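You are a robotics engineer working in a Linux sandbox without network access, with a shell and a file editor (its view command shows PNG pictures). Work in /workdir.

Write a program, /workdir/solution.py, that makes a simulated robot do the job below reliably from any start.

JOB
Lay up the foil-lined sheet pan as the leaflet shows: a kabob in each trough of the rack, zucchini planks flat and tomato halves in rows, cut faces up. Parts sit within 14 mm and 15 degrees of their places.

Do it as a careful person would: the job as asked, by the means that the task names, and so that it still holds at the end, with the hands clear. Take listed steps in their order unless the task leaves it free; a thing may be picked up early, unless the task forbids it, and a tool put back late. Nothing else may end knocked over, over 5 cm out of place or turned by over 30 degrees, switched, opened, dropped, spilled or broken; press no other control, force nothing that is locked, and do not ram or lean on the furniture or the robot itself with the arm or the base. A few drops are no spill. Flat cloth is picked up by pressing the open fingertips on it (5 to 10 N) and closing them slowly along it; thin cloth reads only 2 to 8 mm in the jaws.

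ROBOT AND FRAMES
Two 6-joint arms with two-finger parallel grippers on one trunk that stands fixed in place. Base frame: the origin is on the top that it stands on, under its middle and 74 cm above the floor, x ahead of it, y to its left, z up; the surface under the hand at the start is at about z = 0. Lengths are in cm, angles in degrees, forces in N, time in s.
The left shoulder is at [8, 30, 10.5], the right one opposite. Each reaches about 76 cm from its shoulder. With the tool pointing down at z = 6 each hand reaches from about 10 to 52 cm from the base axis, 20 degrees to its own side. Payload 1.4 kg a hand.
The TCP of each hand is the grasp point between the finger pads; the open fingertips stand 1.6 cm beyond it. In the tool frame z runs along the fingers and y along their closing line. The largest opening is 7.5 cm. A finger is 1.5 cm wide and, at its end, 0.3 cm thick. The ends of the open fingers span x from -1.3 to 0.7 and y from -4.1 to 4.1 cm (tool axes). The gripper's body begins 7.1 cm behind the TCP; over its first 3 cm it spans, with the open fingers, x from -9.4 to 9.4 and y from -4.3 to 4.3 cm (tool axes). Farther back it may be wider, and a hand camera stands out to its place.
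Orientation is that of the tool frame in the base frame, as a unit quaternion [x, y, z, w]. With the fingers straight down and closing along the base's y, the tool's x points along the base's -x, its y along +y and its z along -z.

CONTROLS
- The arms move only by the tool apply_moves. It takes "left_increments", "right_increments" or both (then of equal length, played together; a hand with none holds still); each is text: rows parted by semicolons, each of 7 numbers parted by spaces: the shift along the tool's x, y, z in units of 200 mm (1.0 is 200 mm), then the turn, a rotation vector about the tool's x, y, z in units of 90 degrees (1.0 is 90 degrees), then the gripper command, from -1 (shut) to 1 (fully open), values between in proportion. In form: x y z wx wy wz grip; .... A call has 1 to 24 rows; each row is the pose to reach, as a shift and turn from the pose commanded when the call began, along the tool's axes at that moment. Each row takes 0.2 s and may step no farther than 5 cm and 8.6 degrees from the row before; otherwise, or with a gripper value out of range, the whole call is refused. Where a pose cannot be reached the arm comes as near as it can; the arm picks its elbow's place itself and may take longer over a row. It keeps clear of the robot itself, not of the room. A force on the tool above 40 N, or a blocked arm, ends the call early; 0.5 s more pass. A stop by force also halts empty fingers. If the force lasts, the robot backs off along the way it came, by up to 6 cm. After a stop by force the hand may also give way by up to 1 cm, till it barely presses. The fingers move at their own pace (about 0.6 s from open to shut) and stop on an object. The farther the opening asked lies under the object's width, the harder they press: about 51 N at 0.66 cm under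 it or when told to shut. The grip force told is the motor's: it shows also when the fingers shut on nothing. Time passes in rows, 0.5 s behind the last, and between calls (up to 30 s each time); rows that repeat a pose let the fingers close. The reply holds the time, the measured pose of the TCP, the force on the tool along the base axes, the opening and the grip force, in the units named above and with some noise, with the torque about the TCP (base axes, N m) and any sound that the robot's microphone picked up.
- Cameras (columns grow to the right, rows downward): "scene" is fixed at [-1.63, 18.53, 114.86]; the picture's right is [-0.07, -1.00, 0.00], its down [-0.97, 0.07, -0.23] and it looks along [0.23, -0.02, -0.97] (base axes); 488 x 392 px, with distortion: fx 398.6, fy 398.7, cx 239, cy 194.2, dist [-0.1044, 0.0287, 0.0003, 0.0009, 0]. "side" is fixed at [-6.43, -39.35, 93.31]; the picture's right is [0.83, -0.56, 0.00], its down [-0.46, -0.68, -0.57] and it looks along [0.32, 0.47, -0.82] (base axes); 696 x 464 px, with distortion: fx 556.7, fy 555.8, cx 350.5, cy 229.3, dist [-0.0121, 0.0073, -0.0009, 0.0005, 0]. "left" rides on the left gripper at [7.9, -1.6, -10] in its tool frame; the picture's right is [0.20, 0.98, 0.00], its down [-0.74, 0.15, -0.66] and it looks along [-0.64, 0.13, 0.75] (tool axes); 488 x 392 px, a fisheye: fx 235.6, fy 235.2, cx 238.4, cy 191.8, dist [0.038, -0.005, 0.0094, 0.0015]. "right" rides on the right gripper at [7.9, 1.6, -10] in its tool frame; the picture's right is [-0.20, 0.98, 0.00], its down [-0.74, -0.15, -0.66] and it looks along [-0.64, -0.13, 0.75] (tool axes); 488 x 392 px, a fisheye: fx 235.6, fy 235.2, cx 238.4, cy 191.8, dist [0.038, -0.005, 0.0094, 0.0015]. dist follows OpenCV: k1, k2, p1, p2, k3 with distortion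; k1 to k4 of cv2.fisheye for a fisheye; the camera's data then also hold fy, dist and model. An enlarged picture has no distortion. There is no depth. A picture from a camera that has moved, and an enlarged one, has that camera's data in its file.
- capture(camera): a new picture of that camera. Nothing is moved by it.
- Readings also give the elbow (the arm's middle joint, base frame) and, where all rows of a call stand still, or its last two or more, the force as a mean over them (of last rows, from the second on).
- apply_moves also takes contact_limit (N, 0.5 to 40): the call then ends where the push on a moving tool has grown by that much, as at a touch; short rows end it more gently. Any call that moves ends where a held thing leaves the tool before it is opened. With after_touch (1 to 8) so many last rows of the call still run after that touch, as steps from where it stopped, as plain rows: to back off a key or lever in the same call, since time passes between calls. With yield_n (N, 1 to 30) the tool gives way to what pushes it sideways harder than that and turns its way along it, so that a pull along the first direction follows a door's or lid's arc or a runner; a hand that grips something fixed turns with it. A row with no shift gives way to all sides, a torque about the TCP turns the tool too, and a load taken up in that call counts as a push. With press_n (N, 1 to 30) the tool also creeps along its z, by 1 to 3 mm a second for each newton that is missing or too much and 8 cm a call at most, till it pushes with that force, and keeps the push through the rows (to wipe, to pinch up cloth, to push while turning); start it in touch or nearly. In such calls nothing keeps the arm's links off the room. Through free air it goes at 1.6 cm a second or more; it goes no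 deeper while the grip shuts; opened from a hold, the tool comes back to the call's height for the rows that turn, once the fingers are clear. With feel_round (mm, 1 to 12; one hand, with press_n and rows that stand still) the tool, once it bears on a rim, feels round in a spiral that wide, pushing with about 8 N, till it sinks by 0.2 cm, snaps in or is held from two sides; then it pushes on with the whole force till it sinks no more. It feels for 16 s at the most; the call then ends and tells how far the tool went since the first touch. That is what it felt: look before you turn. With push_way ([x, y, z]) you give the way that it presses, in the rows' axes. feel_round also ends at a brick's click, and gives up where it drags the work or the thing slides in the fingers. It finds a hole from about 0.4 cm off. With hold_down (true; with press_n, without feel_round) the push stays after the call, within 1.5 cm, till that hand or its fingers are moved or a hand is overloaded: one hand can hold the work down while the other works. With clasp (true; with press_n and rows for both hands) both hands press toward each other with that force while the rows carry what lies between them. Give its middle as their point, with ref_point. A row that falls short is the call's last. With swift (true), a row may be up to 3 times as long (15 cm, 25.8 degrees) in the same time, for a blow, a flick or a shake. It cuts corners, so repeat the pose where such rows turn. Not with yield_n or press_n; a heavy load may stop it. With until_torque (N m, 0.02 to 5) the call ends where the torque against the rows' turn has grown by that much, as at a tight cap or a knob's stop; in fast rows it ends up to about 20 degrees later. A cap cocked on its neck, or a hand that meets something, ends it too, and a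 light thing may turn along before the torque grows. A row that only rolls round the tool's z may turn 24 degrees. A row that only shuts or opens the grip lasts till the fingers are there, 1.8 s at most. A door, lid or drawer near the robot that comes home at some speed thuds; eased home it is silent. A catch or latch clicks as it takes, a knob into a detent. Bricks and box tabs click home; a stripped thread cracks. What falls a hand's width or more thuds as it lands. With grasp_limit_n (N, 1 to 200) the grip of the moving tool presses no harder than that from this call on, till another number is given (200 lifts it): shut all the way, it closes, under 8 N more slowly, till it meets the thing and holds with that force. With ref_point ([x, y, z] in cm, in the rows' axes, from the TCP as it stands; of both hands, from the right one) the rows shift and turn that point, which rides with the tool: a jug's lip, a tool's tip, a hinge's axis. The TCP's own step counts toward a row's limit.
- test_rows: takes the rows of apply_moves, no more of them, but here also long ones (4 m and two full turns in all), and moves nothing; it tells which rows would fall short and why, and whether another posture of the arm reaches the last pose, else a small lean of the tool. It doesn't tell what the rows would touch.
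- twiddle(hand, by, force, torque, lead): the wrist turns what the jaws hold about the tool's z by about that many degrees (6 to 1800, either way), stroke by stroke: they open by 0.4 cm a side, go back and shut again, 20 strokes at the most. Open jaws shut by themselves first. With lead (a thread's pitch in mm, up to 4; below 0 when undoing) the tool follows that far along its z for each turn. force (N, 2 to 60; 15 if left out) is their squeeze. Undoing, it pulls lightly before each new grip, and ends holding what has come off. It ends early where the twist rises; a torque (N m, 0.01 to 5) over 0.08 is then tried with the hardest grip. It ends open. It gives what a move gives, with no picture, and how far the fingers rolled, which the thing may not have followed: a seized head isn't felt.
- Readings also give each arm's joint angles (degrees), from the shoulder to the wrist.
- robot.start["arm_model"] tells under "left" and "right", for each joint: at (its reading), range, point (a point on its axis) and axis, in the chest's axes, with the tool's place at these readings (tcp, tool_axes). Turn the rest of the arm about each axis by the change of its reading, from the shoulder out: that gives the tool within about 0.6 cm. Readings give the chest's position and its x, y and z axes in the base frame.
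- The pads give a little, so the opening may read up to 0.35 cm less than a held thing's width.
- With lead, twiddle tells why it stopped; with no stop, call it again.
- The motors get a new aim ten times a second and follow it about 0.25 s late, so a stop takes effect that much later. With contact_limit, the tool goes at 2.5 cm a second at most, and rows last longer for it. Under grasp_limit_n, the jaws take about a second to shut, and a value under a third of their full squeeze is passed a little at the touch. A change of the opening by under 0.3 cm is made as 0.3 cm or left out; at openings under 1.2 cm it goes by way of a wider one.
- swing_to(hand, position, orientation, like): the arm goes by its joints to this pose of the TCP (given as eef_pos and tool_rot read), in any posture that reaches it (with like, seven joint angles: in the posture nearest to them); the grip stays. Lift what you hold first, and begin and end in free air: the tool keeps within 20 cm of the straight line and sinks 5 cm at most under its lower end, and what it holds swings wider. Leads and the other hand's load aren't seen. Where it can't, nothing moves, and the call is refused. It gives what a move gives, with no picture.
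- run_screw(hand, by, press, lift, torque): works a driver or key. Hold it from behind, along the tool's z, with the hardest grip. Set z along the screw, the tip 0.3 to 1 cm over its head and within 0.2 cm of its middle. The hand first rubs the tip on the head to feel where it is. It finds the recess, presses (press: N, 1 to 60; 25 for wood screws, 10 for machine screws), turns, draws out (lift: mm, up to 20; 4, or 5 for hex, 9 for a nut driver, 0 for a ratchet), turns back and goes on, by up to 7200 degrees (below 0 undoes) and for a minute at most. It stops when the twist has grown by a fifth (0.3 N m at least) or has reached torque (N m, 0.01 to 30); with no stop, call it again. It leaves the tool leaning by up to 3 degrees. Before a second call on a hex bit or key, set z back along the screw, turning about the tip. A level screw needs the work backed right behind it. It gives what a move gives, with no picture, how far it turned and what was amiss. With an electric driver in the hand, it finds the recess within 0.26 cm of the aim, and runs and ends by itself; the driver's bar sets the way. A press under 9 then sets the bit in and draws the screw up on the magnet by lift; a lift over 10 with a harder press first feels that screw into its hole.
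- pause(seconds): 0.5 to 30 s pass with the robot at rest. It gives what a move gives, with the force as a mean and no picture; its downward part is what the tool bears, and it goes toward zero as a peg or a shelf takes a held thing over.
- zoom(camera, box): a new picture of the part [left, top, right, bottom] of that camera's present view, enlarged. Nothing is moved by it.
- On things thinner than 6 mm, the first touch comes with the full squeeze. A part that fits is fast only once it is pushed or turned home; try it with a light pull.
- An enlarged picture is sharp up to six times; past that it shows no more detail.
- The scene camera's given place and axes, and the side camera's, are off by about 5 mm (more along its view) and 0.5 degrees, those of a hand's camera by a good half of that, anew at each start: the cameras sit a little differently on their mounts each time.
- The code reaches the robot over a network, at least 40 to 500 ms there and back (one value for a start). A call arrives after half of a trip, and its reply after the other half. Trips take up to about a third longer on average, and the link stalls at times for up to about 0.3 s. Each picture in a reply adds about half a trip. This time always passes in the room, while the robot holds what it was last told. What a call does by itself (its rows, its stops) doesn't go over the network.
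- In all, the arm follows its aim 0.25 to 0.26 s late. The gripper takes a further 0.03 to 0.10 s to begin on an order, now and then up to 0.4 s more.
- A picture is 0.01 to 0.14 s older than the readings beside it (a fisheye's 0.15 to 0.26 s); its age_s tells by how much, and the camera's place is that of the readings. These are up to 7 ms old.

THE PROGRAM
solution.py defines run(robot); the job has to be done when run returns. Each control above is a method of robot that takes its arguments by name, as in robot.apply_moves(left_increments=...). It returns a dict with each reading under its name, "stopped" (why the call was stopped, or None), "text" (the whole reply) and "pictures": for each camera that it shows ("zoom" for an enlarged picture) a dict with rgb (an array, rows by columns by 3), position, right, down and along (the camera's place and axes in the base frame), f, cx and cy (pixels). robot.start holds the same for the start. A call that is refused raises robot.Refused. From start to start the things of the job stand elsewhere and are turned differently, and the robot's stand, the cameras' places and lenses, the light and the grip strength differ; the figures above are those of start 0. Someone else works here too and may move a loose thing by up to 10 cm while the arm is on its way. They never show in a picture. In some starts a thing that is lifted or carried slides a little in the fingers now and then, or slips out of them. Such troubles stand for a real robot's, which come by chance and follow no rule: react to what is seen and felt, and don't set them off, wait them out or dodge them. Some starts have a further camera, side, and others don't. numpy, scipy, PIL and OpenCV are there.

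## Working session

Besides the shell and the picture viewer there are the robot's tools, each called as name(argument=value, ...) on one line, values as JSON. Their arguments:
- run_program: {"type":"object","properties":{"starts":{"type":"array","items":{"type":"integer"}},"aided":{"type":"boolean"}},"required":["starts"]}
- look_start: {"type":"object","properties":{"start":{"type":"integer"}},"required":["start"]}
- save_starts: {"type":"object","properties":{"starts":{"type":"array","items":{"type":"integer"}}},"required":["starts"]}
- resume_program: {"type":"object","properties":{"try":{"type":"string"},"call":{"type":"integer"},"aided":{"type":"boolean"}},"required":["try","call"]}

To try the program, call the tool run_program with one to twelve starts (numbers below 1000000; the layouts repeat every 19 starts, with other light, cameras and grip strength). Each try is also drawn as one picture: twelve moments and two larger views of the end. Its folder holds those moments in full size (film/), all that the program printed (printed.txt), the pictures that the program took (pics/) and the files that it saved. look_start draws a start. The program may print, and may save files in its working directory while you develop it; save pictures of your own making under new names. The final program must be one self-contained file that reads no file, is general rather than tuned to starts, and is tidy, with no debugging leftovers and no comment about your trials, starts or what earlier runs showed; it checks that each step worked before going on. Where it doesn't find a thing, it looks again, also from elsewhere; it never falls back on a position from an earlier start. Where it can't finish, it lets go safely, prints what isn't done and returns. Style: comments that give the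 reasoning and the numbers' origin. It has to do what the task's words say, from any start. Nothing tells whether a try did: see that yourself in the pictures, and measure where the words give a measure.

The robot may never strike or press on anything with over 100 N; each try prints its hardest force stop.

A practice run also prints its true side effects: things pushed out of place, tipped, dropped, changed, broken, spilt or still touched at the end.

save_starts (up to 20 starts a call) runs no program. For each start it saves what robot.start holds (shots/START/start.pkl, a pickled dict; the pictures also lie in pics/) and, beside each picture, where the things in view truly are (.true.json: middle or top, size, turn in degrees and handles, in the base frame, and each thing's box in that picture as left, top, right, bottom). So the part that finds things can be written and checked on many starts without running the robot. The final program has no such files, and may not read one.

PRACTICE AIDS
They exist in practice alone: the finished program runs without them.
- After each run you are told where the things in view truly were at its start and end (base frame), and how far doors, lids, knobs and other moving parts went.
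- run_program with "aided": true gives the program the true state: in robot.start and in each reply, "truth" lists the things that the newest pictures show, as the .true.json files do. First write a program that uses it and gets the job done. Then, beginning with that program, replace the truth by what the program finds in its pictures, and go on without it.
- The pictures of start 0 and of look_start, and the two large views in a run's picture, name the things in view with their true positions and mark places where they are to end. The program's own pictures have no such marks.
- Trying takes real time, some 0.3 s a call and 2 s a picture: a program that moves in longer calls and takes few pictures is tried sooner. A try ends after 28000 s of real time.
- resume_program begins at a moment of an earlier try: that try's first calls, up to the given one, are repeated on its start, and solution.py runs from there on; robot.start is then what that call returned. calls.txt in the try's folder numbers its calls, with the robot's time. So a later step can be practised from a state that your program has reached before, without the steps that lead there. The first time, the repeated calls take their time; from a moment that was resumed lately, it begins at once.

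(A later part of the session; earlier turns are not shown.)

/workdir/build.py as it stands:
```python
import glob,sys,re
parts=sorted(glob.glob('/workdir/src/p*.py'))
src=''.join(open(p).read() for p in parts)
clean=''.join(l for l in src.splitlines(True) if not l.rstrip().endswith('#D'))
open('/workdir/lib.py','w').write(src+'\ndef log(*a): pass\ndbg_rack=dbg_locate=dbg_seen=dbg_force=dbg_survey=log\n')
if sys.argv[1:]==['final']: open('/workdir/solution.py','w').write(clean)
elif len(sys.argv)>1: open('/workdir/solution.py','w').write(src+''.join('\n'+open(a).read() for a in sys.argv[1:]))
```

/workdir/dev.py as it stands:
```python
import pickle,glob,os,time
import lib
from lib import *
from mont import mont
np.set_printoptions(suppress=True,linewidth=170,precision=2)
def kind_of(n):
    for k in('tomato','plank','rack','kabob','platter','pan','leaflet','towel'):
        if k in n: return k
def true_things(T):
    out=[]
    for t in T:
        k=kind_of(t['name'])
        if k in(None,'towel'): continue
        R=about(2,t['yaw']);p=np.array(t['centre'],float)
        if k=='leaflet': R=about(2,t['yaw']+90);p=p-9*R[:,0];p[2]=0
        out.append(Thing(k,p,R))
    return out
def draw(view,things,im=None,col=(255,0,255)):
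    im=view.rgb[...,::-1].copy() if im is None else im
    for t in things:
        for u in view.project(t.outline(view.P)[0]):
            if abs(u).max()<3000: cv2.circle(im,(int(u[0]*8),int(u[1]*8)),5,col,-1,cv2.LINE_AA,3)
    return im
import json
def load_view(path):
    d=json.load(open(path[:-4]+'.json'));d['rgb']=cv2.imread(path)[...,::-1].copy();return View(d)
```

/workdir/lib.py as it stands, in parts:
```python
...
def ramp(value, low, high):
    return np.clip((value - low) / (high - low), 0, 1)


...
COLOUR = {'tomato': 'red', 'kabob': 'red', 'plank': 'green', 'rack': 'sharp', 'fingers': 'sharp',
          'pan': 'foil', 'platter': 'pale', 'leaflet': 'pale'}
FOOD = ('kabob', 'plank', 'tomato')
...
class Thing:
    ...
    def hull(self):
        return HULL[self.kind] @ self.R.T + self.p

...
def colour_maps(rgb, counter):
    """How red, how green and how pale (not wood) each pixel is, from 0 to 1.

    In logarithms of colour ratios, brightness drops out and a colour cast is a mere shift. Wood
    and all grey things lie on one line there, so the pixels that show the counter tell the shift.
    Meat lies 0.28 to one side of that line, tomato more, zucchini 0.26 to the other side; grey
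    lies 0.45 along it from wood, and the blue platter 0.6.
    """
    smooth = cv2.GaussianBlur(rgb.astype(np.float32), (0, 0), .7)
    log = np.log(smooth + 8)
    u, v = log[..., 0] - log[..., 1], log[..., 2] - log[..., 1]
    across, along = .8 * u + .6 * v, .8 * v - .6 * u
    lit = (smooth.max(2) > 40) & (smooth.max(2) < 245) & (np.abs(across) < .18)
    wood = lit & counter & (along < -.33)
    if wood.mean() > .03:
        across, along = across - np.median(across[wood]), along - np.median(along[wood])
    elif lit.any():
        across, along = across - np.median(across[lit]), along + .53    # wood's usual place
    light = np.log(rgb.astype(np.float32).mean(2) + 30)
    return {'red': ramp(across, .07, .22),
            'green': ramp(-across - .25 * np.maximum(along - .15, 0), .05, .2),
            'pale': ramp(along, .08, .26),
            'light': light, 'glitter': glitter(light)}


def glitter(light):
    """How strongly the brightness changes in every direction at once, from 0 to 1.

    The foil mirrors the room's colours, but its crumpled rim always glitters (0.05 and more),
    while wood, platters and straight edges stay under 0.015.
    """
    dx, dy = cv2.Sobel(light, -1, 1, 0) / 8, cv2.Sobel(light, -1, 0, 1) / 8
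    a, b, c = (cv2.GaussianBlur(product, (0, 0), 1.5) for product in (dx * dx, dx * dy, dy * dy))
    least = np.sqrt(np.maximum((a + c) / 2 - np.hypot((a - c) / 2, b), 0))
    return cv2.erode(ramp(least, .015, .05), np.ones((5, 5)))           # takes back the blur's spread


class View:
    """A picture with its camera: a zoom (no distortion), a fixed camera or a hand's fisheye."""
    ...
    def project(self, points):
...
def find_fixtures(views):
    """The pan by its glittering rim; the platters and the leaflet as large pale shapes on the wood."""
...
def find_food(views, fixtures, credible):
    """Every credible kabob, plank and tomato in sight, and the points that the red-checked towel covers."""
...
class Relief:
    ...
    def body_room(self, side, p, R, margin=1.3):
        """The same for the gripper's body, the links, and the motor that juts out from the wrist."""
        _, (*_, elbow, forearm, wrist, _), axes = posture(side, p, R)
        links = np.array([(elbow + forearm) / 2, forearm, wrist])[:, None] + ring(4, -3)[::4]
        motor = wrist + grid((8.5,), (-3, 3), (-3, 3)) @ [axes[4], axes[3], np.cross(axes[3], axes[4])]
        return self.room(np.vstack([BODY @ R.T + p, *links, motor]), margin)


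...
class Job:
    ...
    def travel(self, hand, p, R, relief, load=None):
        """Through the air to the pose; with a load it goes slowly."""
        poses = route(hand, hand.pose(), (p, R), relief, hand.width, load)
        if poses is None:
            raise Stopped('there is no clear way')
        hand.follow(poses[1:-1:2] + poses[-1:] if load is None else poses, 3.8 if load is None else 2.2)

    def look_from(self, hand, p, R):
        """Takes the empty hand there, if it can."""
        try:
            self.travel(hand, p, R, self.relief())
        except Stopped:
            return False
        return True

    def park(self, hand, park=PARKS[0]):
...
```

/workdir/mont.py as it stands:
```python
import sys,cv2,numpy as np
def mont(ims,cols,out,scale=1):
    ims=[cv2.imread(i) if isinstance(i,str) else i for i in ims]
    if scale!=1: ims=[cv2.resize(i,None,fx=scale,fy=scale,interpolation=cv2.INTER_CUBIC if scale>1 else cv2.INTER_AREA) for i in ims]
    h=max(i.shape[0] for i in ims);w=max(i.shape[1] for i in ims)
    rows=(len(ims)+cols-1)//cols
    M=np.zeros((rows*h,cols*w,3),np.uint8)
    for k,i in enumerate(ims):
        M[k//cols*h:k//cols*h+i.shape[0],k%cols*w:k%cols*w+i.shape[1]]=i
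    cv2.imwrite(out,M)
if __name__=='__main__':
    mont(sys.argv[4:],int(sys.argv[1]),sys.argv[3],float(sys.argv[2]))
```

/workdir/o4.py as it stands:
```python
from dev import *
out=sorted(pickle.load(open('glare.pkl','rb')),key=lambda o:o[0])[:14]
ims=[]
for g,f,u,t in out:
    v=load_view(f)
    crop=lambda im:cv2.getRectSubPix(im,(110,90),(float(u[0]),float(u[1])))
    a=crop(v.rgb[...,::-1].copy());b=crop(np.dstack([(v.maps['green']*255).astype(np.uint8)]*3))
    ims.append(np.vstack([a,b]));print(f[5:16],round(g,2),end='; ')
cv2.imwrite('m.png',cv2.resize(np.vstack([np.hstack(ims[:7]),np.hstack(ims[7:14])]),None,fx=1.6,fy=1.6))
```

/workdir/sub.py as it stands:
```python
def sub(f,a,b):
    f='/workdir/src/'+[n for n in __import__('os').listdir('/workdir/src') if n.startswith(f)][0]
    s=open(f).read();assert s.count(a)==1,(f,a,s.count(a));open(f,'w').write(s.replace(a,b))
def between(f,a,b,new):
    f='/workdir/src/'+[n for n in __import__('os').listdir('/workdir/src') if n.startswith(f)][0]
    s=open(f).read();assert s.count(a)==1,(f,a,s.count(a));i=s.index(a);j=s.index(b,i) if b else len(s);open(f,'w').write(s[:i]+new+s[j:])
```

View /workdir/m.png

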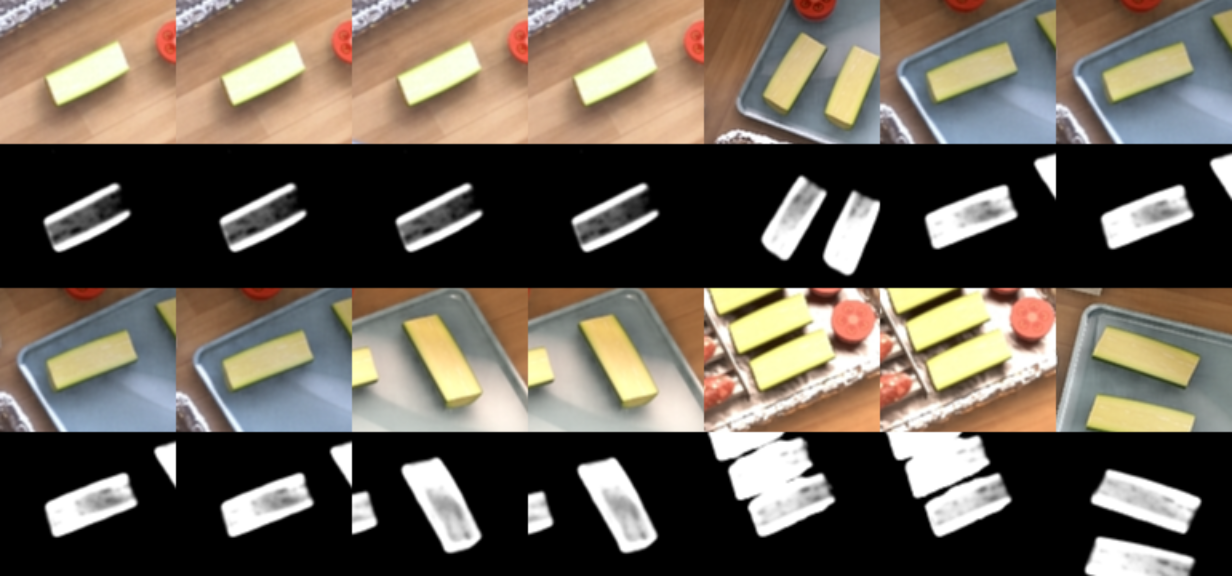

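```bash
cd /workdir; cp lib.py lib_old.py; python3 - <<'E'
from sub import *
sub('p2',"""    return {'red': ramp(across, .07, .22),
            'green': ramp(-across - .25 * np.maximum(along - .15, 0), .05, .2),
""","""    green = ramp(-across - .25 * np.maximum(along - .15, 0), .05, .2)
    yellowish = ramp(-across, .03, .08) * ramp(-along, -.53, -.45)
    return {'red': ramp(across, .07, .22),
            'green': np.maximum(green, yellowish * sheen(green, light)),
""")
sub('p2','''def glitter(light):
''','''def sheen(green, light):
    """Pixels between green ones that are brighter than these.

    Where the lamp mirrors in a plank's wet face, only the peel along its two sides stays green.
    A plank is up to 80 pixels wide.
    """
    def farther(mask):
        return cv2.distanceTransform((~mask).astype(np.uint8), cv2.DIST_L2, 5) > 40

    between = farther(farther(green > .6))
    return between & (light * cv2.blur(green, (81, 81)) > cv2.blur(green * light, (81, 81)))


def glitter(light):
''')
sub('p6','''        """Takes the empty hand there, if it can."""
        try:
            self.travel(hand, p, R, self.relief())
''','''        """Takes the empty hand there, if it can."""
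        relief = self.relief()
        if relief.body_room(hand.side, p, R).min() < 1:
            return False
        try:
            self.travel(hand, p, R, relief)
''')
E
python3 build.py; python3 o4.py; cat > o5.py <<'E'
# where does the new rule change the green map, over many pictures?
from dev import *
import lib_old,random
random.seed(1)
fs=glob.glob('runs/0[3-4]*/pics/*.png');fs=[f for f in fs if 'side' not in f];random.shuffle(fs);res=[]
for f in fs[:900]:
    d=json.load(open(f[:-4]+'.json'));d['rgb']=cv2.imread(f)[...,::-1].copy()
    a,b=View(d).maps['green'],lib_old.View(d).maps['green']
    res.append((float(((a-b)>.5).sum()),f))
res.sort(reverse=True);print(np.percentile([r[0] for r in res],[50,75,90,95,99,100]))
ims=[];seen=set()
for n,f in res:
    key=f.split('/')[1][4:]+f[-8:]
    if key in seen: continue
    seen.add(key)
    d=json.load(open(f[:-4]+'.json'));d['rgb']=cv2.imread(f)[...,::-1].copy()
    a,b=View(d).maps['green'],lib_old.View(d).maps['green']
    im=d['rgb'][...,::-1].copy();im[(a-b)>.5]=(255,0,255);ims.append(cv2.resize(im,(400,320)));print(f[5:],n)
    if len(ims)==9: break
cv2.imwrite('m2.png',np.vstack([np.hstack(ims[i:i+3]) for i in (0,3,6)]))
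E
timeout 500 python3 o5.py
```

```text
047_start70 0.33; 048_start70 0.33; 049_start70 0.34; 047_start70 0.35; 035_start11 0.83; 047_start70 0.84; 047_start70 0.84; 048_start70 0.84; 049_start70 0.84; 045_start13 0.86; 036_start13 0.86; 045_start13 0.86; 036_start13 0.87; 034_start8/ 0.87; [ 138.5   274.    379.4   559.3  1407.31 4911.  ]
046_start62/pics/408_zoom.png 4911.0
049_start70/pics/254_left.png 3398.0
034_start7/pics/511_right.png 2449.0
049_start70/pics/309_zoom.png 2091.0
046_start60/pics/491_right.png 1657.0
048_start59/pics/337_left.png 1406.0
034_start5/pics/634_zoom.png 1136.0
034_start2/pics/346_right.png 877.0
036_start13/pics/009_zoom.png 855.0
```

View /workdir/m2.png

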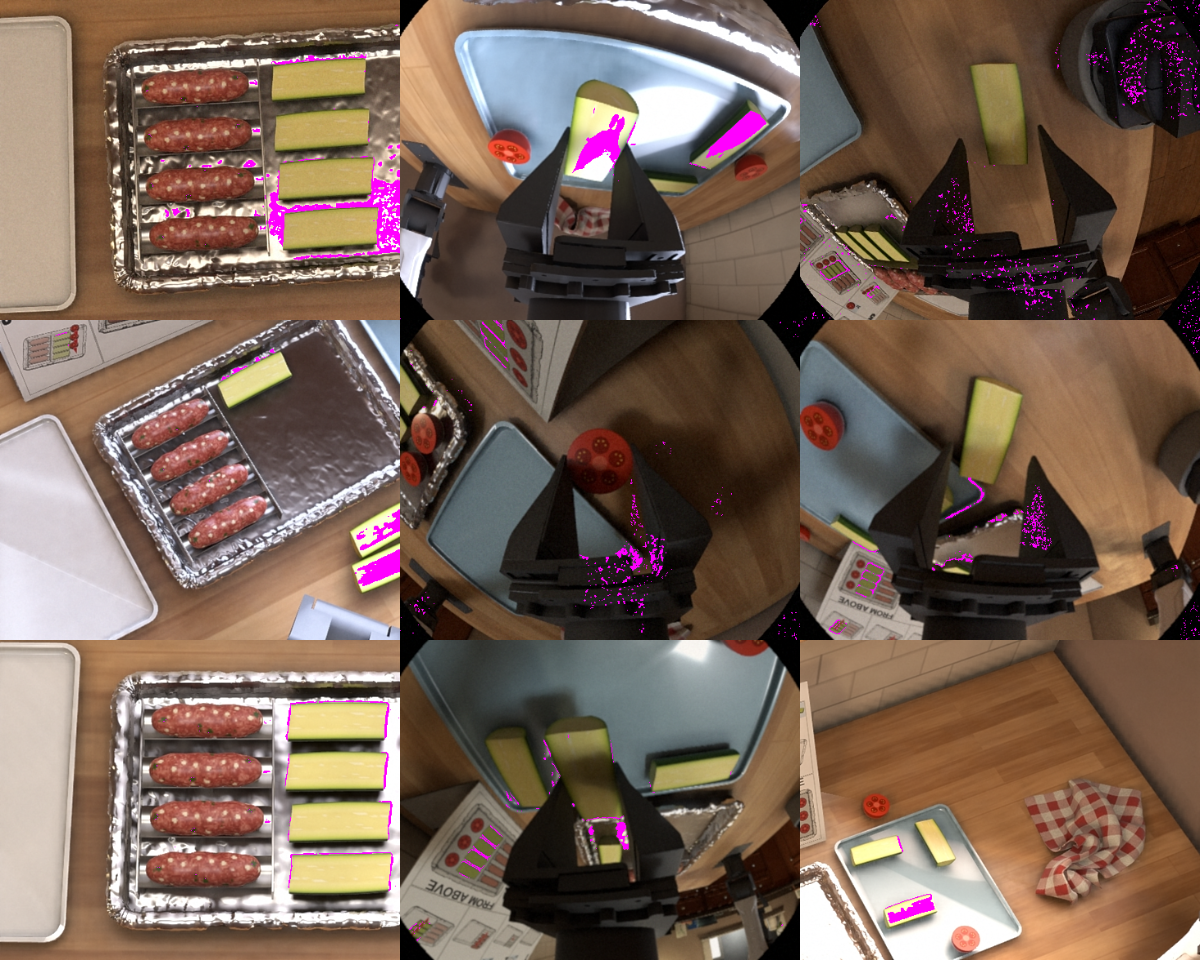

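```bash
cd /workdir; cat > o6.py <<'E'
from dev import *
import lib_old
for f in ['046_start62/pics/408_zoom.png','049_start70/pics/254_left.png','049_start70/pics/309_zoom.png','036_start13/pics/009_zoom.png','034_start5/pics/634_zoom.png']:
    f='runs/'+f;d=json.load(open(f[:-4]+'.json'));d['rgb']=cv2.imread(f)[...,::-1].copy()
    v=View(d);m=(v.maps['green']-lib_old.View(d).maps['green'])>.5
    L=cv2.GaussianBlur(v.maps['light'],(0,0),.7);sd=np.sqrt(np.maximum(cv2.blur(L*L,(5,5))-cv2.blur(L,(5,5))**2,0))
    print(f,np.percentile(d['rgb'][m],[10,50,90],axis=0).astype(int).tolist(),'glit',np.percentile(v.maps['glitter'][m],[10,50,90]),'sd',np.percentile(sd[m],[10,50,90]).round(3)*10)
E
python3 o6.py
```

```text
runs/046_start62/pics/408_zoom.png [[244, 232, 205], [255, 254, 238], [255, 255, 245]] glit [0.   0.   0.17] sd [0.03 0.38 2.4 ]
runs/049_start70/pics/254_left.png [[182, 175, 148], [230, 230, 206], [254, 254, 233]] glit [0. 0. 0.] sd [0.05 0.17 1.26]
runs/049_start70/pics/309_zoom.png [[249, 253, 221], [251, 255, 226], [253, 255, 236]] glit [0. 0. 0.] sd [0.02 0.05 0.15]
runs/036_start13/pics/009_zoom.png [[251, 239, 197], [255, 255, 206], [255, 255, 214]] glit [0. 0. 0.] sd [0.02 0.05 0.35]
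runs/034_start5/pics/634_zoom.png [[201, 195, 174], [255, 254, 238], [255, 255, 253]] glit [0.   0.   0.13] sd [0.32 0.8  1.81]
```

```bash
cd /workdir; python3 - <<'E'
from sub import *
sub('p2',"""    yellowish = ramp(-across, .03, .08) * ramp(-along, -.53, -.45)
    return {'red': ramp(across, .07, .22),
            'green': np.maximum(green, yellowish * sheen(green, light)),
""","""    # Glare washes a plank's colour out to a bright yellow; on the foil it is whiter (v above -0.08).
    yellow = ramp(-across, .03, .07) * ramp(-v, .06, .1) * (smooth[..., 1] > 170) * sheen(green, light)
    return {'red': ramp(across, .07, .22),
            'green': np.maximum(green, cv2.morphologyEx(yellow, cv2.MORPH_OPEN, np.ones((5, 5)))),
""")
E
python3 build.py; timeout 500 python3 o5.py
```

```text
[   0.      8.     43.    119.05  828.   2135.  ]
049_start70/pics/254_left.png 2135.0
049_start70/pics/309_zoom.png 1634.0
045_start13/pics/191_zoom.png 837.0
034_start5/pics/634_zoom.png 298.0
036_start13/pics/029_right.png 271.0
035_start11/pics/188_zoom.png 262.0
046_start62/pics/408_zoom.png 255.0
048_start59/pics/613_left.png 159.0
046_start61/pics/032_right.png 155.0
```

View /workdir/m2.png

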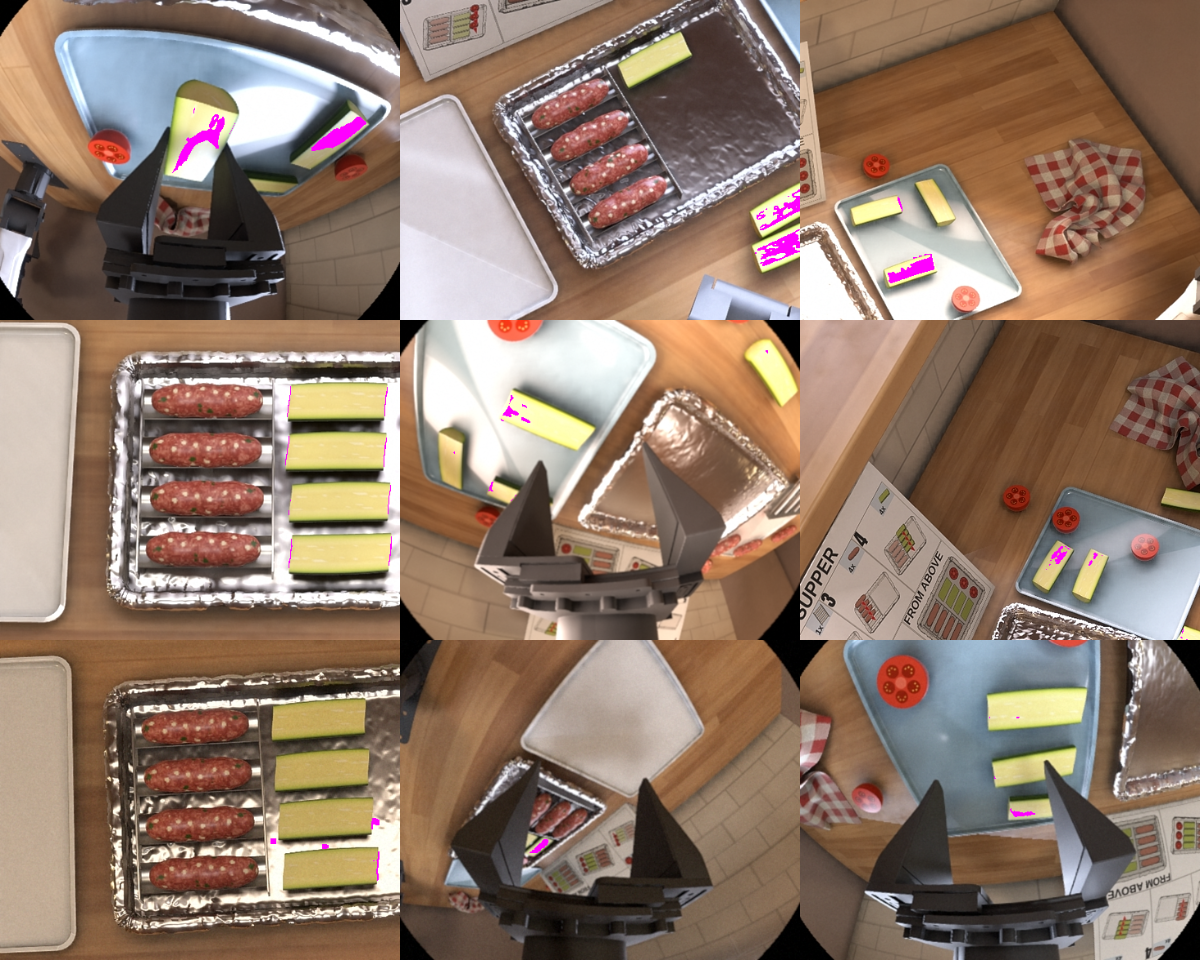

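```bash
cd /workdir; cat > o7.py <<'E'
from dev import *
fs=sorted(glob.glob('runs/049_start70/pics/*_zoom.png'))
for first in (6,302):
  grp=[f for f in fs if int(f[-12:-9])>=first][:6]
  for gain in (.8,1,1.1,1.25):
    V=[]
    for f in grp:
        d=json.load(open(f[:-4]+'.json'));d['rgb']=np.clip(cv2.imread(f)[...,::-1]*float(gain),0,255).astype(np.uint8);V.append(View(d))
    fx=find_fixtures(V);food,_=find_food(V,fx,lambda t:t.quality>.2)
    print(first,gain,[f'({t.p[0]:.1f} {t.p[1]:.1f} {t.yaw:.0f} q{t.quality:.2f})' for t in food if t.kind=='plank'])
E
python3 o7.py; cat truth.py | head -20
```

```text
6 0.8 ['(35.5 -7.3 87 q0.88)', '(46.3 -18.0 -1 q0.87)', '(48.8 -7.4 86 q0.77)', '(17.6 12.5 90 q0.54)']
6 1 ['(48.8 -7.4 86 q0.89)', '(35.5 -7.3 87 q0.88)', '(46.3 -18.0 -1 q0.87)', '(17.6 12.5 90 q0.53)']
6 1.1 ['(48.8 -7.4 86 q0.89)', '(35.5 -7.3 87 q0.87)', '(46.3 -18.0 -1 q0.87)']
6 1.25 ['(48.8 -7.4 86 q0.89)', '(46.3 -18.0 -1 q0.87)', '(35.6 -7.2 87 q0.63)']
302 0.8 ['(45.5 15.1 91 q0.84)', '(48.8 -7.4 86 q0.76)', '(21.7 10.4 91 q0.56)', '(16.9 12.5 85 q0.42)']
302 1 ['(48.8 -7.4 86 q0.88)', '(45.5 15.1 91 q0.84)', '(21.7 10.3 91 q0.56)', '(16.9 12.5 85 q0.42)']
302 1.1 ['(48.8 -7.4 86 q0.88)', '(45.5 15.1 91 q0.84)']
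302 1.25 ['(48.8 -7.4 86 q0.88)', '(45.5 15.1 91 q0.84)']
import json,glob,pickle
def things(d):
    seen=[]
    for f in sorted(glob.glob(d+'/pics/000_*.true.json')):
        for t in json.load(open(f))['things']:
            if not any(s['name']==t['name'] and s['centre']==t['centre'] for s in seen): seen.append(t)
    return seen
if __name__=='__main__':
    for i in range(19):
        s=pickle.load(open(f'shots/{i}/start.pkl','rb'))
        print('==',i,list(s['pictures']),s['pictures']['scene']['position'],s['pictures']['scene']['f'],s['left_eef_pos'],s['right_eef_pos'], s['pictures']['side']['position'] if 'side' in s['pictures'] else '')
        T=things(f'shots/{i}')
        for n in sorted(set(t['name'] for t in T)):
            if 'towel' in n: continue
            L=[t for t in T if t['name']==n]
            print('  ',n[-9:],L[0].get('size'),' | '.join('%s %s %s y%d%s'%(*t['centre'],t.get('yaw',0),' t%d'%t['tilt'] if t.get('tilt') else '') for t in L))
```

save_starts(starts=[200,201,202,203,204,205,206,207,208,209,210,211,212,213,214,215,216,217,218,219])

```text
shots/200: start.pkl, pics/000_scene.true.json, pics/000_right.true.json, pics/000_left.true.json, pics/000_side.true.json
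shots/201: start.pkl, pics/000_scene.true.json, pics/000_right.true.json, pics/000_left.true.json, pics/000_side.true.json
shots/202: start.pkl, pics/000_scene.true.json, pics/000_right.true.json, pics/000_left.true.json, pics/000_side.true.json
shots/203: start.pkl, pics/000_scene.true.json, pics/000_right.true.json, pics/000_left.true.json, pics/000_side.true.json
shots/204: start.pkl, pics/000_scene.true.json, pics/000_right.true.json, pics/000_left.true.json, pics/000_side.true.json
shots/205: start.pkl, pics/000_scene.true.json, pics/000_right.true.json, pics/000_left.true.json, pics/000_side.true.json
shots/206: start.pkl, pics/000_scene.true.json, pics/000_right.true.json, pics/000_left.true.json, pics/000_side.true.json
shots/207: start.pkl, pics/000_scene.true.json, pics/000_right.true.json, pics/000_left.true.json, pics/000_side.true.json
shots/208: start.pkl, pics/000_scene.true.json, pics/000_right.true.json, pics/000_left.true.json, pics/000_side.true.json
shots/209: start.pkl, pics/000_scene.true.json, pics/000_right.true.json, pics/000_left.true.json, pics/000_side.true.json
shots/210: start.pkl, pics/000_scene.true.json, pics/000_right.true.json, pics/000_left.true.json, pics/000_side.true.json
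shots/211: start.pkl, pics/000_scene.true.json, pics/000_right.true.json, pics/000_left.true.json, pics/000_side.true.json
shots/212: start.pkl, pics/000_scene.true.json, pics/000_right.true.json, pics/000_left.true.json, pics/000_side.true.json
shots/213: start.pkl, pics/000_scene.true.json, pics/000_right.true.json, pics/000_left.true.json, pics/000_side.true.json
shots/214: start.pkl, pics/000_scene.true.json, pics/000_right.true.json, pics/000_left.true.json, pics/000_side.true.json
shots/215: start.pkl, pics/000_scene.true.json, pics/000_right.true.json, pics/000_left.true.json, pics/000_side.true.json
shots/216: start.pkl, pics/000_scene.true.json, pics/000_right.true.json, pics/000_left.true.json, pics/000_side.true.json
shots/217: start.pkl, pics/000_scene.true.json, pics/000_right.true.json, pics/000_left.true.json, pics/000_side.true.json
shots/218: start.pkl, pics/000_scene.true.json, pics/000_right.true.json, pics/000_left.true.json, pics/000_side.true.json
shots/219: start.pkl, pics/000_scene.true.json, pics/000_right.true.json, pics/000_left.true.json, pics/000_side.true.json
```

save_starts(starts=[220,221,222,223,224,225,226,227,228,229,230,231,232,233,234,235,236,237,238,239])

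```text
shots/220: start.pkl, pics/000_scene.true.json, pics/000_right.true.json, pics/000_left.true.json, pics/000_side.true.json
shots/221: start.pkl, pics/000_scene.true.json, pics/000_right.true.json, pics/000_left.true.json, pics/000_side.true.json
shots/222: start.pkl, pics/000_scene.true.json, pics/000_right.true.json, pics/000_left.true.json, pics/000_side.true.json
shots/223: start.pkl, pics/000_scene.true.json, pics/000_right.true.json, pics/000_left.true.json, pics/000_side.true.json
shots/224: start.pkl, pics/000_scene.true.json, pics/000_right.true.json, pics/000_left.true.json, pics/000_side.true.json
shots/225: start.pkl, pics/000_scene.true.json, pics/000_right.true.json, pics/000_left.true.json, pics/000_side.true.json
shots/226: start.pkl, pics/000_scene.true.json, pics/000_right.true.json, pics/000_left.true.json, pics/000_side.true.json
shots/227: start.pkl, pics/000_scene.true.json, pics/000_right.true.json, pics/000_left.true.json, pics/000_side.true.json
shots/228: start.pkl, pics/000_scene.true.json, pics/000_right.true.json, pics/000_left.true.json, pics/000_side.true.json
shots/229: start.pkl, pics/000_scene.true.json, pics/000_right.true.json, pics/000_left.true.json, pics/000_side.true.json
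shots/230: start.pkl, pics/000_scene.true.json, pics/000_right.true.json, pics/000_left.true.json, pics/000_side.true.json
shots/231: start.pkl, pics/000_scene.true.json, pics/000_right.true.json, pics/000_left.true.json, pics/000_side.true.json
shots/232: start.pkl, pics/000_scene.true.json, pics/000_right.true.json, pics/000_left.true.json, pics/000_side.true.json
shots/233: start.pkl, pics/000_scene.true.json, pics/000_right.true.json, pics/000_left.true.json, pics/000_side.true.json
shots/234: start.pkl, pics/000_scene.true.json, pics/000_right.true.json, pics/000_left.true.json, pics/000_side.true.json
shots/235: start.pkl, pics/000_scene.true.json, pics/000_right.true.json, pics/000_left.true.json, pics/000_side.true.json
shots/236: start.pkl, pics/000_scene.true.json, pics/000_right.true.json, pics/000_left.true.json, pics/000_side.true.json
shots/237: start.pkl, pics/000_scene.true.json, pics/000_right.true.json, pics/000_left.true.json, pics/000_side.true.json
shots/238: start.pkl, pics/000_scene.true.json, pics/000_right.true.json, pics/000_left.true.json, pics/000_side.true.json
shots/239: start.pkl, pics/000_scene.true.json, pics/000_right.true.json, pics/000_left.true.json, pics/000_side.true.json
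```

save_starts(starts=[240,241,242,243,244,245,246,247,248,249,250,251,252,253,254,255,256,257,258,259])

```text
shots/240: start.pkl, pics/000_scene.true.json, pics/000_right.true.json, pics/000_left.true.json, pics/000_side.true.json
shots/241: start.pkl, pics/000_scene.true.json, pics/000_right.true.json, pics/000_left.true.json, pics/000_side.true.json
shots/242: start.pkl, pics/000_scene.true.json, pics/000_right.true.json, pics/000_left.true.json, pics/000_side.true.json
shots/243: start.pkl, pics/000_scene.true.json, pics/000_right.true.json, pics/000_left.true.json, pics/000_side.true.json
shots/244: start.pkl, pics/000_scene.true.json, pics/000_right.true.json, pics/000_left.true.json, pics/000_side.true.json
shots/245: start.pkl, pics/000_scene.true.json, pics/000_right.true.json, pics/000_left.true.json, pics/000_side.true.json
shots/246: start.pkl, pics/000_scene.true.json, pics/000_right.true.json, pics/000_left.true.json, pics/000_side.true.json
shots/247: start.pkl, pics/000_scene.true.json, pics/000_right.true.json, pics/000_left.true.json, pics/000_side.true.json
shots/248: start.pkl, pics/000_scene.true.json, pics/000_right.true.json, pics/000_left.true.json, pics/000_side.true.json
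shots/249: start.pkl, pics/000_scene.true.json, pics/000_right.true.json, pics/000_left.true.json, pics/000_side.true.json
shots/250: start.pkl, pics/000_scene.true.json, pics/000_right.true.json, pics/000_left.true.json, pics/000_side.true.json
shots/251: start.pkl, pics/000_scene.true.json, pics/000_right.true.json, pics/000_left.true.json, pics/000_side.true.json
shots/252: start.pkl, pics/000_scene.true.json, pics/000_right.true.json, pics/000_left.true.json, pics/000_side.true.json
shots/253: start.pkl, pics/000_scene.true.json, pics/000_right.true.json, pics/000_left.true.json, pics/000_side.true.json
shots/254: start.pkl, pics/000_scene.true.json, pics/000_right.true.json, pics/000_left.true.json, pics/000_side.true.json
shots/255: start.pkl, pics/000_scene.true.json, pics/000_right.true.json, pics/000_left.true.json, pics/000_side.true.json
shots/256: start.pkl, pics/000_scene.true.json, pics/000_right.true.json, pics/000_left.true.json, pics/000_side.true.json
shots/257: start.pkl, pics/000_scene.true.json, pics/000_right.true.json, pics/000_left.true.json, pics/000_side.true.json
shots/258: start.pkl, pics/000_scene.true.json, pics/000_right.true.json, pics/000_left.true.json, pics/000_side.true.json
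shots/259: start.pkl, pics/000_scene.true.json, pics/000_right.true.json, pics/000_left.true.json, pics/000_side.true.json
```

```bash
cd /workdir; cat > o8.py <<'E'
from dev import *
out=[]
for d in sorted(glob.glob('shots/*')):
    st=pickle.load(open(d+'/start.pkl','rb'));v=View(st['pictures']['scene'])
    T=json.load(open(d+'/pics/000_scene.true.json'))['things']
    for t in T:
        k=kind_of(t['name'])
        if k not in FOOD: continue
        b=t.get('box') or t.get('box_px');u=np.array([(b[0]+b[2])/2,(b[1]+b[3])/2])
        th=true_things([t])[0];off=u-v.project(th.hull()).min(0)/2-v.project(th.hull()).max(0)/2
        m=np.zeros(v.free.shape,np.uint8);cv2.fillConvexPoly(m,cv2.convexHull(np.round(v.project(th.p+(th.hull()-th.p)*.7)+off).astype(np.int32)),1)
        if m.sum()<10: continue
        out.append((k,float(v.maps[COLOUR[k]][m>0].mean()),float(v.rgb[m>0].mean()),d,u,v.rgb,v.maps[COLOUR[k]]))
rows=[]
for k in FOOD:
    L=sorted([o for o in out if o[0]==k],key=lambda o:-o[2])[:14]
    print(k,len([o for o in out if o[0]==k]),[(o[3][6:],round(o[1],2),round(o[2])) for o in L])
    crop=lambda im,u:cv2.getRectSubPix(im,(44,44),(float(u[0]),float(u[1])))
    rows.append(np.hstack([crop(o[5][...,::-1].copy(),o[4]) for o in L]));rows.append(np.hstack([crop(np.dstack([(o[6]*255).astype(np.uint8)]*3),o[4]) for o in L]))
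cv2.imwrite('m.png',cv2.resize(np.vstack(rows),None,fx=2.1,fy=2.1))
E
python3 o8.py
```

```text
Traceback (most recent call last):
  File "/workdir/o8.py", line 9, in <module>
    b=t.get('box') or t.get('box_px');u=np.array([(b[0]+b[2])/2,(b[1]+b[3])/2])
                                                   ~^^^
TypeError: 'NoneType' object is not subscriptable
```

View /workdir/m.png

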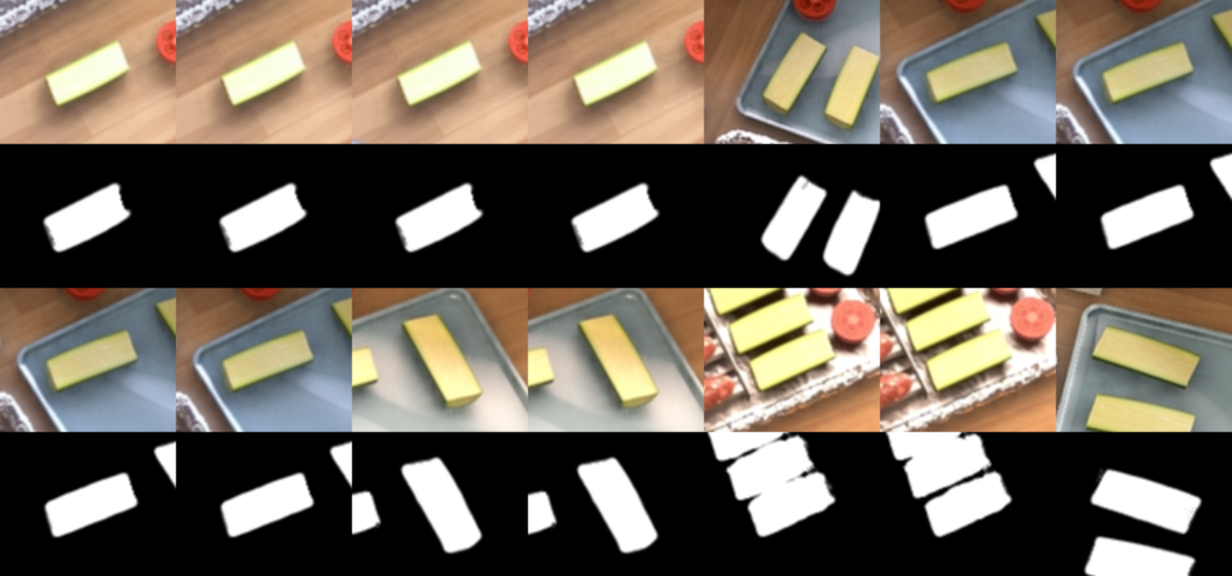

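```bash
cd /workdir; python3 -c "
import json;d=json.load(open('shots/200/pics/000_scene.true.json'));print(d.keys(),d['things'][2])"; sed -i "s/b=t.get('box') or t.get('box_px')/b=[x for n,x in t.items() if 'box' in n or 'pix' in n or 'pict' in n][0]/" o8.py; python3 o8.py
```

```text
dict_keys(['time_s', 'things']) {'name': 'shaped beef kabob', 'centre': [60.7, 25.3, 1.5], 'size': [10.4, 3.1, 3.1], 'yaw': 104.0, 'tilt': 0, 'foot_top_z': [0.0, 3.1], 'box': [115, 147, 142, 166]}Traceback (most recent call last):
  File "/workdir/o8.py", line 9, in <module>
    b=[x for n,x in t.items() if 'box' in n or 'pix' in n or 'pict' in n][0];u=np.array([(b[0]+b[2])/2,(b[1]+b[3])/2])
      ~~~~~~~~~~~~~~~~~~~~~~~~~~~~~~~~~~~~~~~~~~~~~~~~~~~~~~~~~~~~~~~~~~~^^^
IndexError: list index out of range
```

```bash
cd /workdir; sed -i "s/if k not in FOOD: continue/if k not in FOOD or not t.get('box'): continue/" o8.py; python3 o8.py
```

```text
kabob 339 [('250', 0.96, 144), ('233', 0.31, 139), ('250', 0.96, 136), ('236', 0.98, 122), ('5', 0.98, 122), ('18', 0.99, 121), ('18', 0.94, 120), ('250', 0.87, 119), ('18', 0.98, 119), ('245', 0.27, 116), ('236', 0.98, 115), ('222', 0.98, 113), ('210', 0.97, 113), ('248', 0.99, 111)]
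plank 354 [('248', 1.0, 221), ('250', 1.0, 221), ('248', 1.0, 212), ('250', 1.0, 211), ('5', 0.96, 209), ('236', 1.0, 205), ('248', 1.0, 203), ('222', 1.0, 203), ('18', 1.0, 200), ('201', 1.0, 200), ('243', 0.74, 200), ('5', 1.0, 199), ('251', 1.0, 198), ('18', 1.0, 196)]
tomato 245 [('243', 0.21, 184), ('248', 1.0, 161), ('243', 0.73, 154), ('248', 1.0, 144), ('236', 1.0, 137), ('201', 1.0, 131), ('205', 0.95, 125), ('19', 1.0, 112), ('201', 1.0, 111), ('5', 0.44, 105), ('222', 1.0, 105), ('222', 1.0, 103), ('236', 1.0, 100), ('233', 0.58, 97)]
```

View /workdir/m.png

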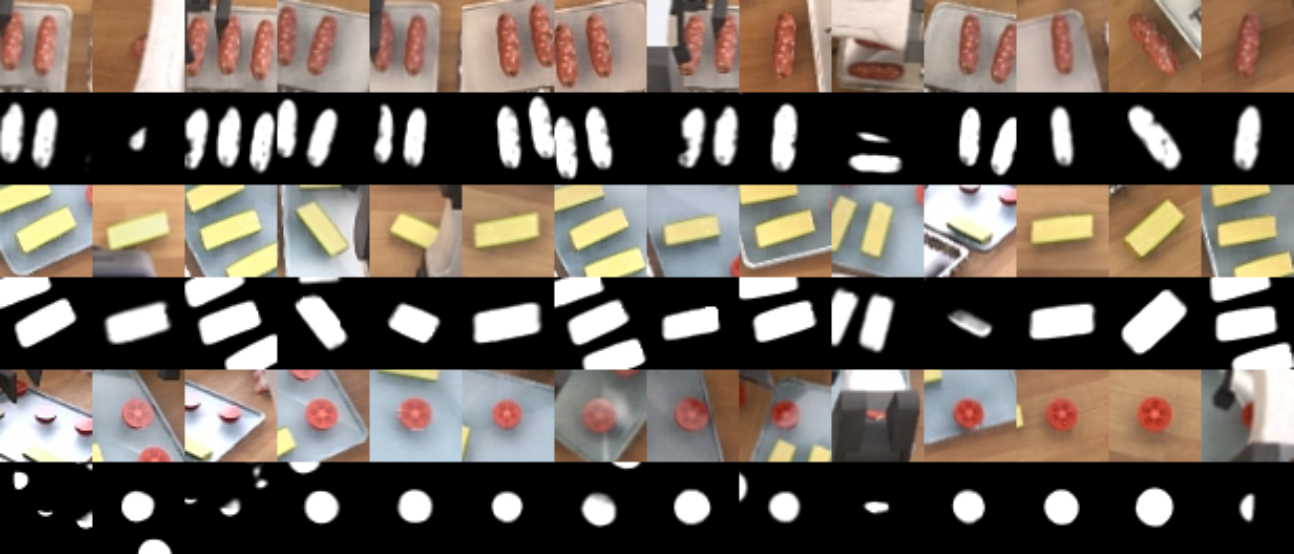

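```bash
cd /workdir; python3 - <<'E'
import pickle,glob,numpy as np,cv2
L=[]
for d in sorted(glob.glob('shots/*'),key=lambda d:int(d[6:])):
    st=pickle.load(open(d+'/start.pkl','rb'));p=st['pictures']['scene']
    L.append((np.degrees(np.arccos(-p['along'][2])),d[6:],np.round(p['position']).astype(int).tolist(),round(p['f']),p['rgb']))
L.sort(key=lambda x:-x[0])
print([(round(a),n,P,f) for a,n,P,f,_ in L[:22]]);print(np.percentile([x[0] for x in L],[0,25,50,75,100]))
ims=[cv2.putText(cv2.resize(x[4][...,::-1].copy(),(420,337)),x[1],(5,20),0,.7,(0,255,255),2) for x in L[:9]]
cv2.imwrite('m.png',np.vstack([np.hstack(ims[i:i+3]) for i in (0,3,6)]))
E
```

```text
[(51, '243', [-58, 108, 127], 478), (43, '256', [-12, -56, 86], 400), (39, '252', [-9, 63, 90], 356), (38, '224', [-27, 65, 124], 478), (37, '251', [-17, 49, 102], 420), (32, '55', [-2, -61, 93], 339), (24, '8', [-10, 0, 114], 428), (24, '206', [-14, 47, 145], 478), (24, '254', [-12, 40, 113], 404), (24, '234', [-16, 34, 144], 478), (24, '203', [1, -4, 109], 365), (23, '218', [-10, 42, 140], 478), (23, '209', [-15, 27, 110], 416), (23, '7', [-12, 60, 146], 478), (23, '13', [-16, 49, 141], 478), (22, '232', [4, 33, 117], 381), (22, '4', [-12, 35, 149], 478), (22, '15', [3, -35, 111], 378), (21, '16', [4, 38, 115], 430), (21, '244', [3, 29, 117], 468), (21, '250', [-28, 1, 143], 478), (21, '200', [-4, 18, 110], 376)]
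[ 2.80718925 13.09392332 17.04007996 20.29817249 50.70598762]
```

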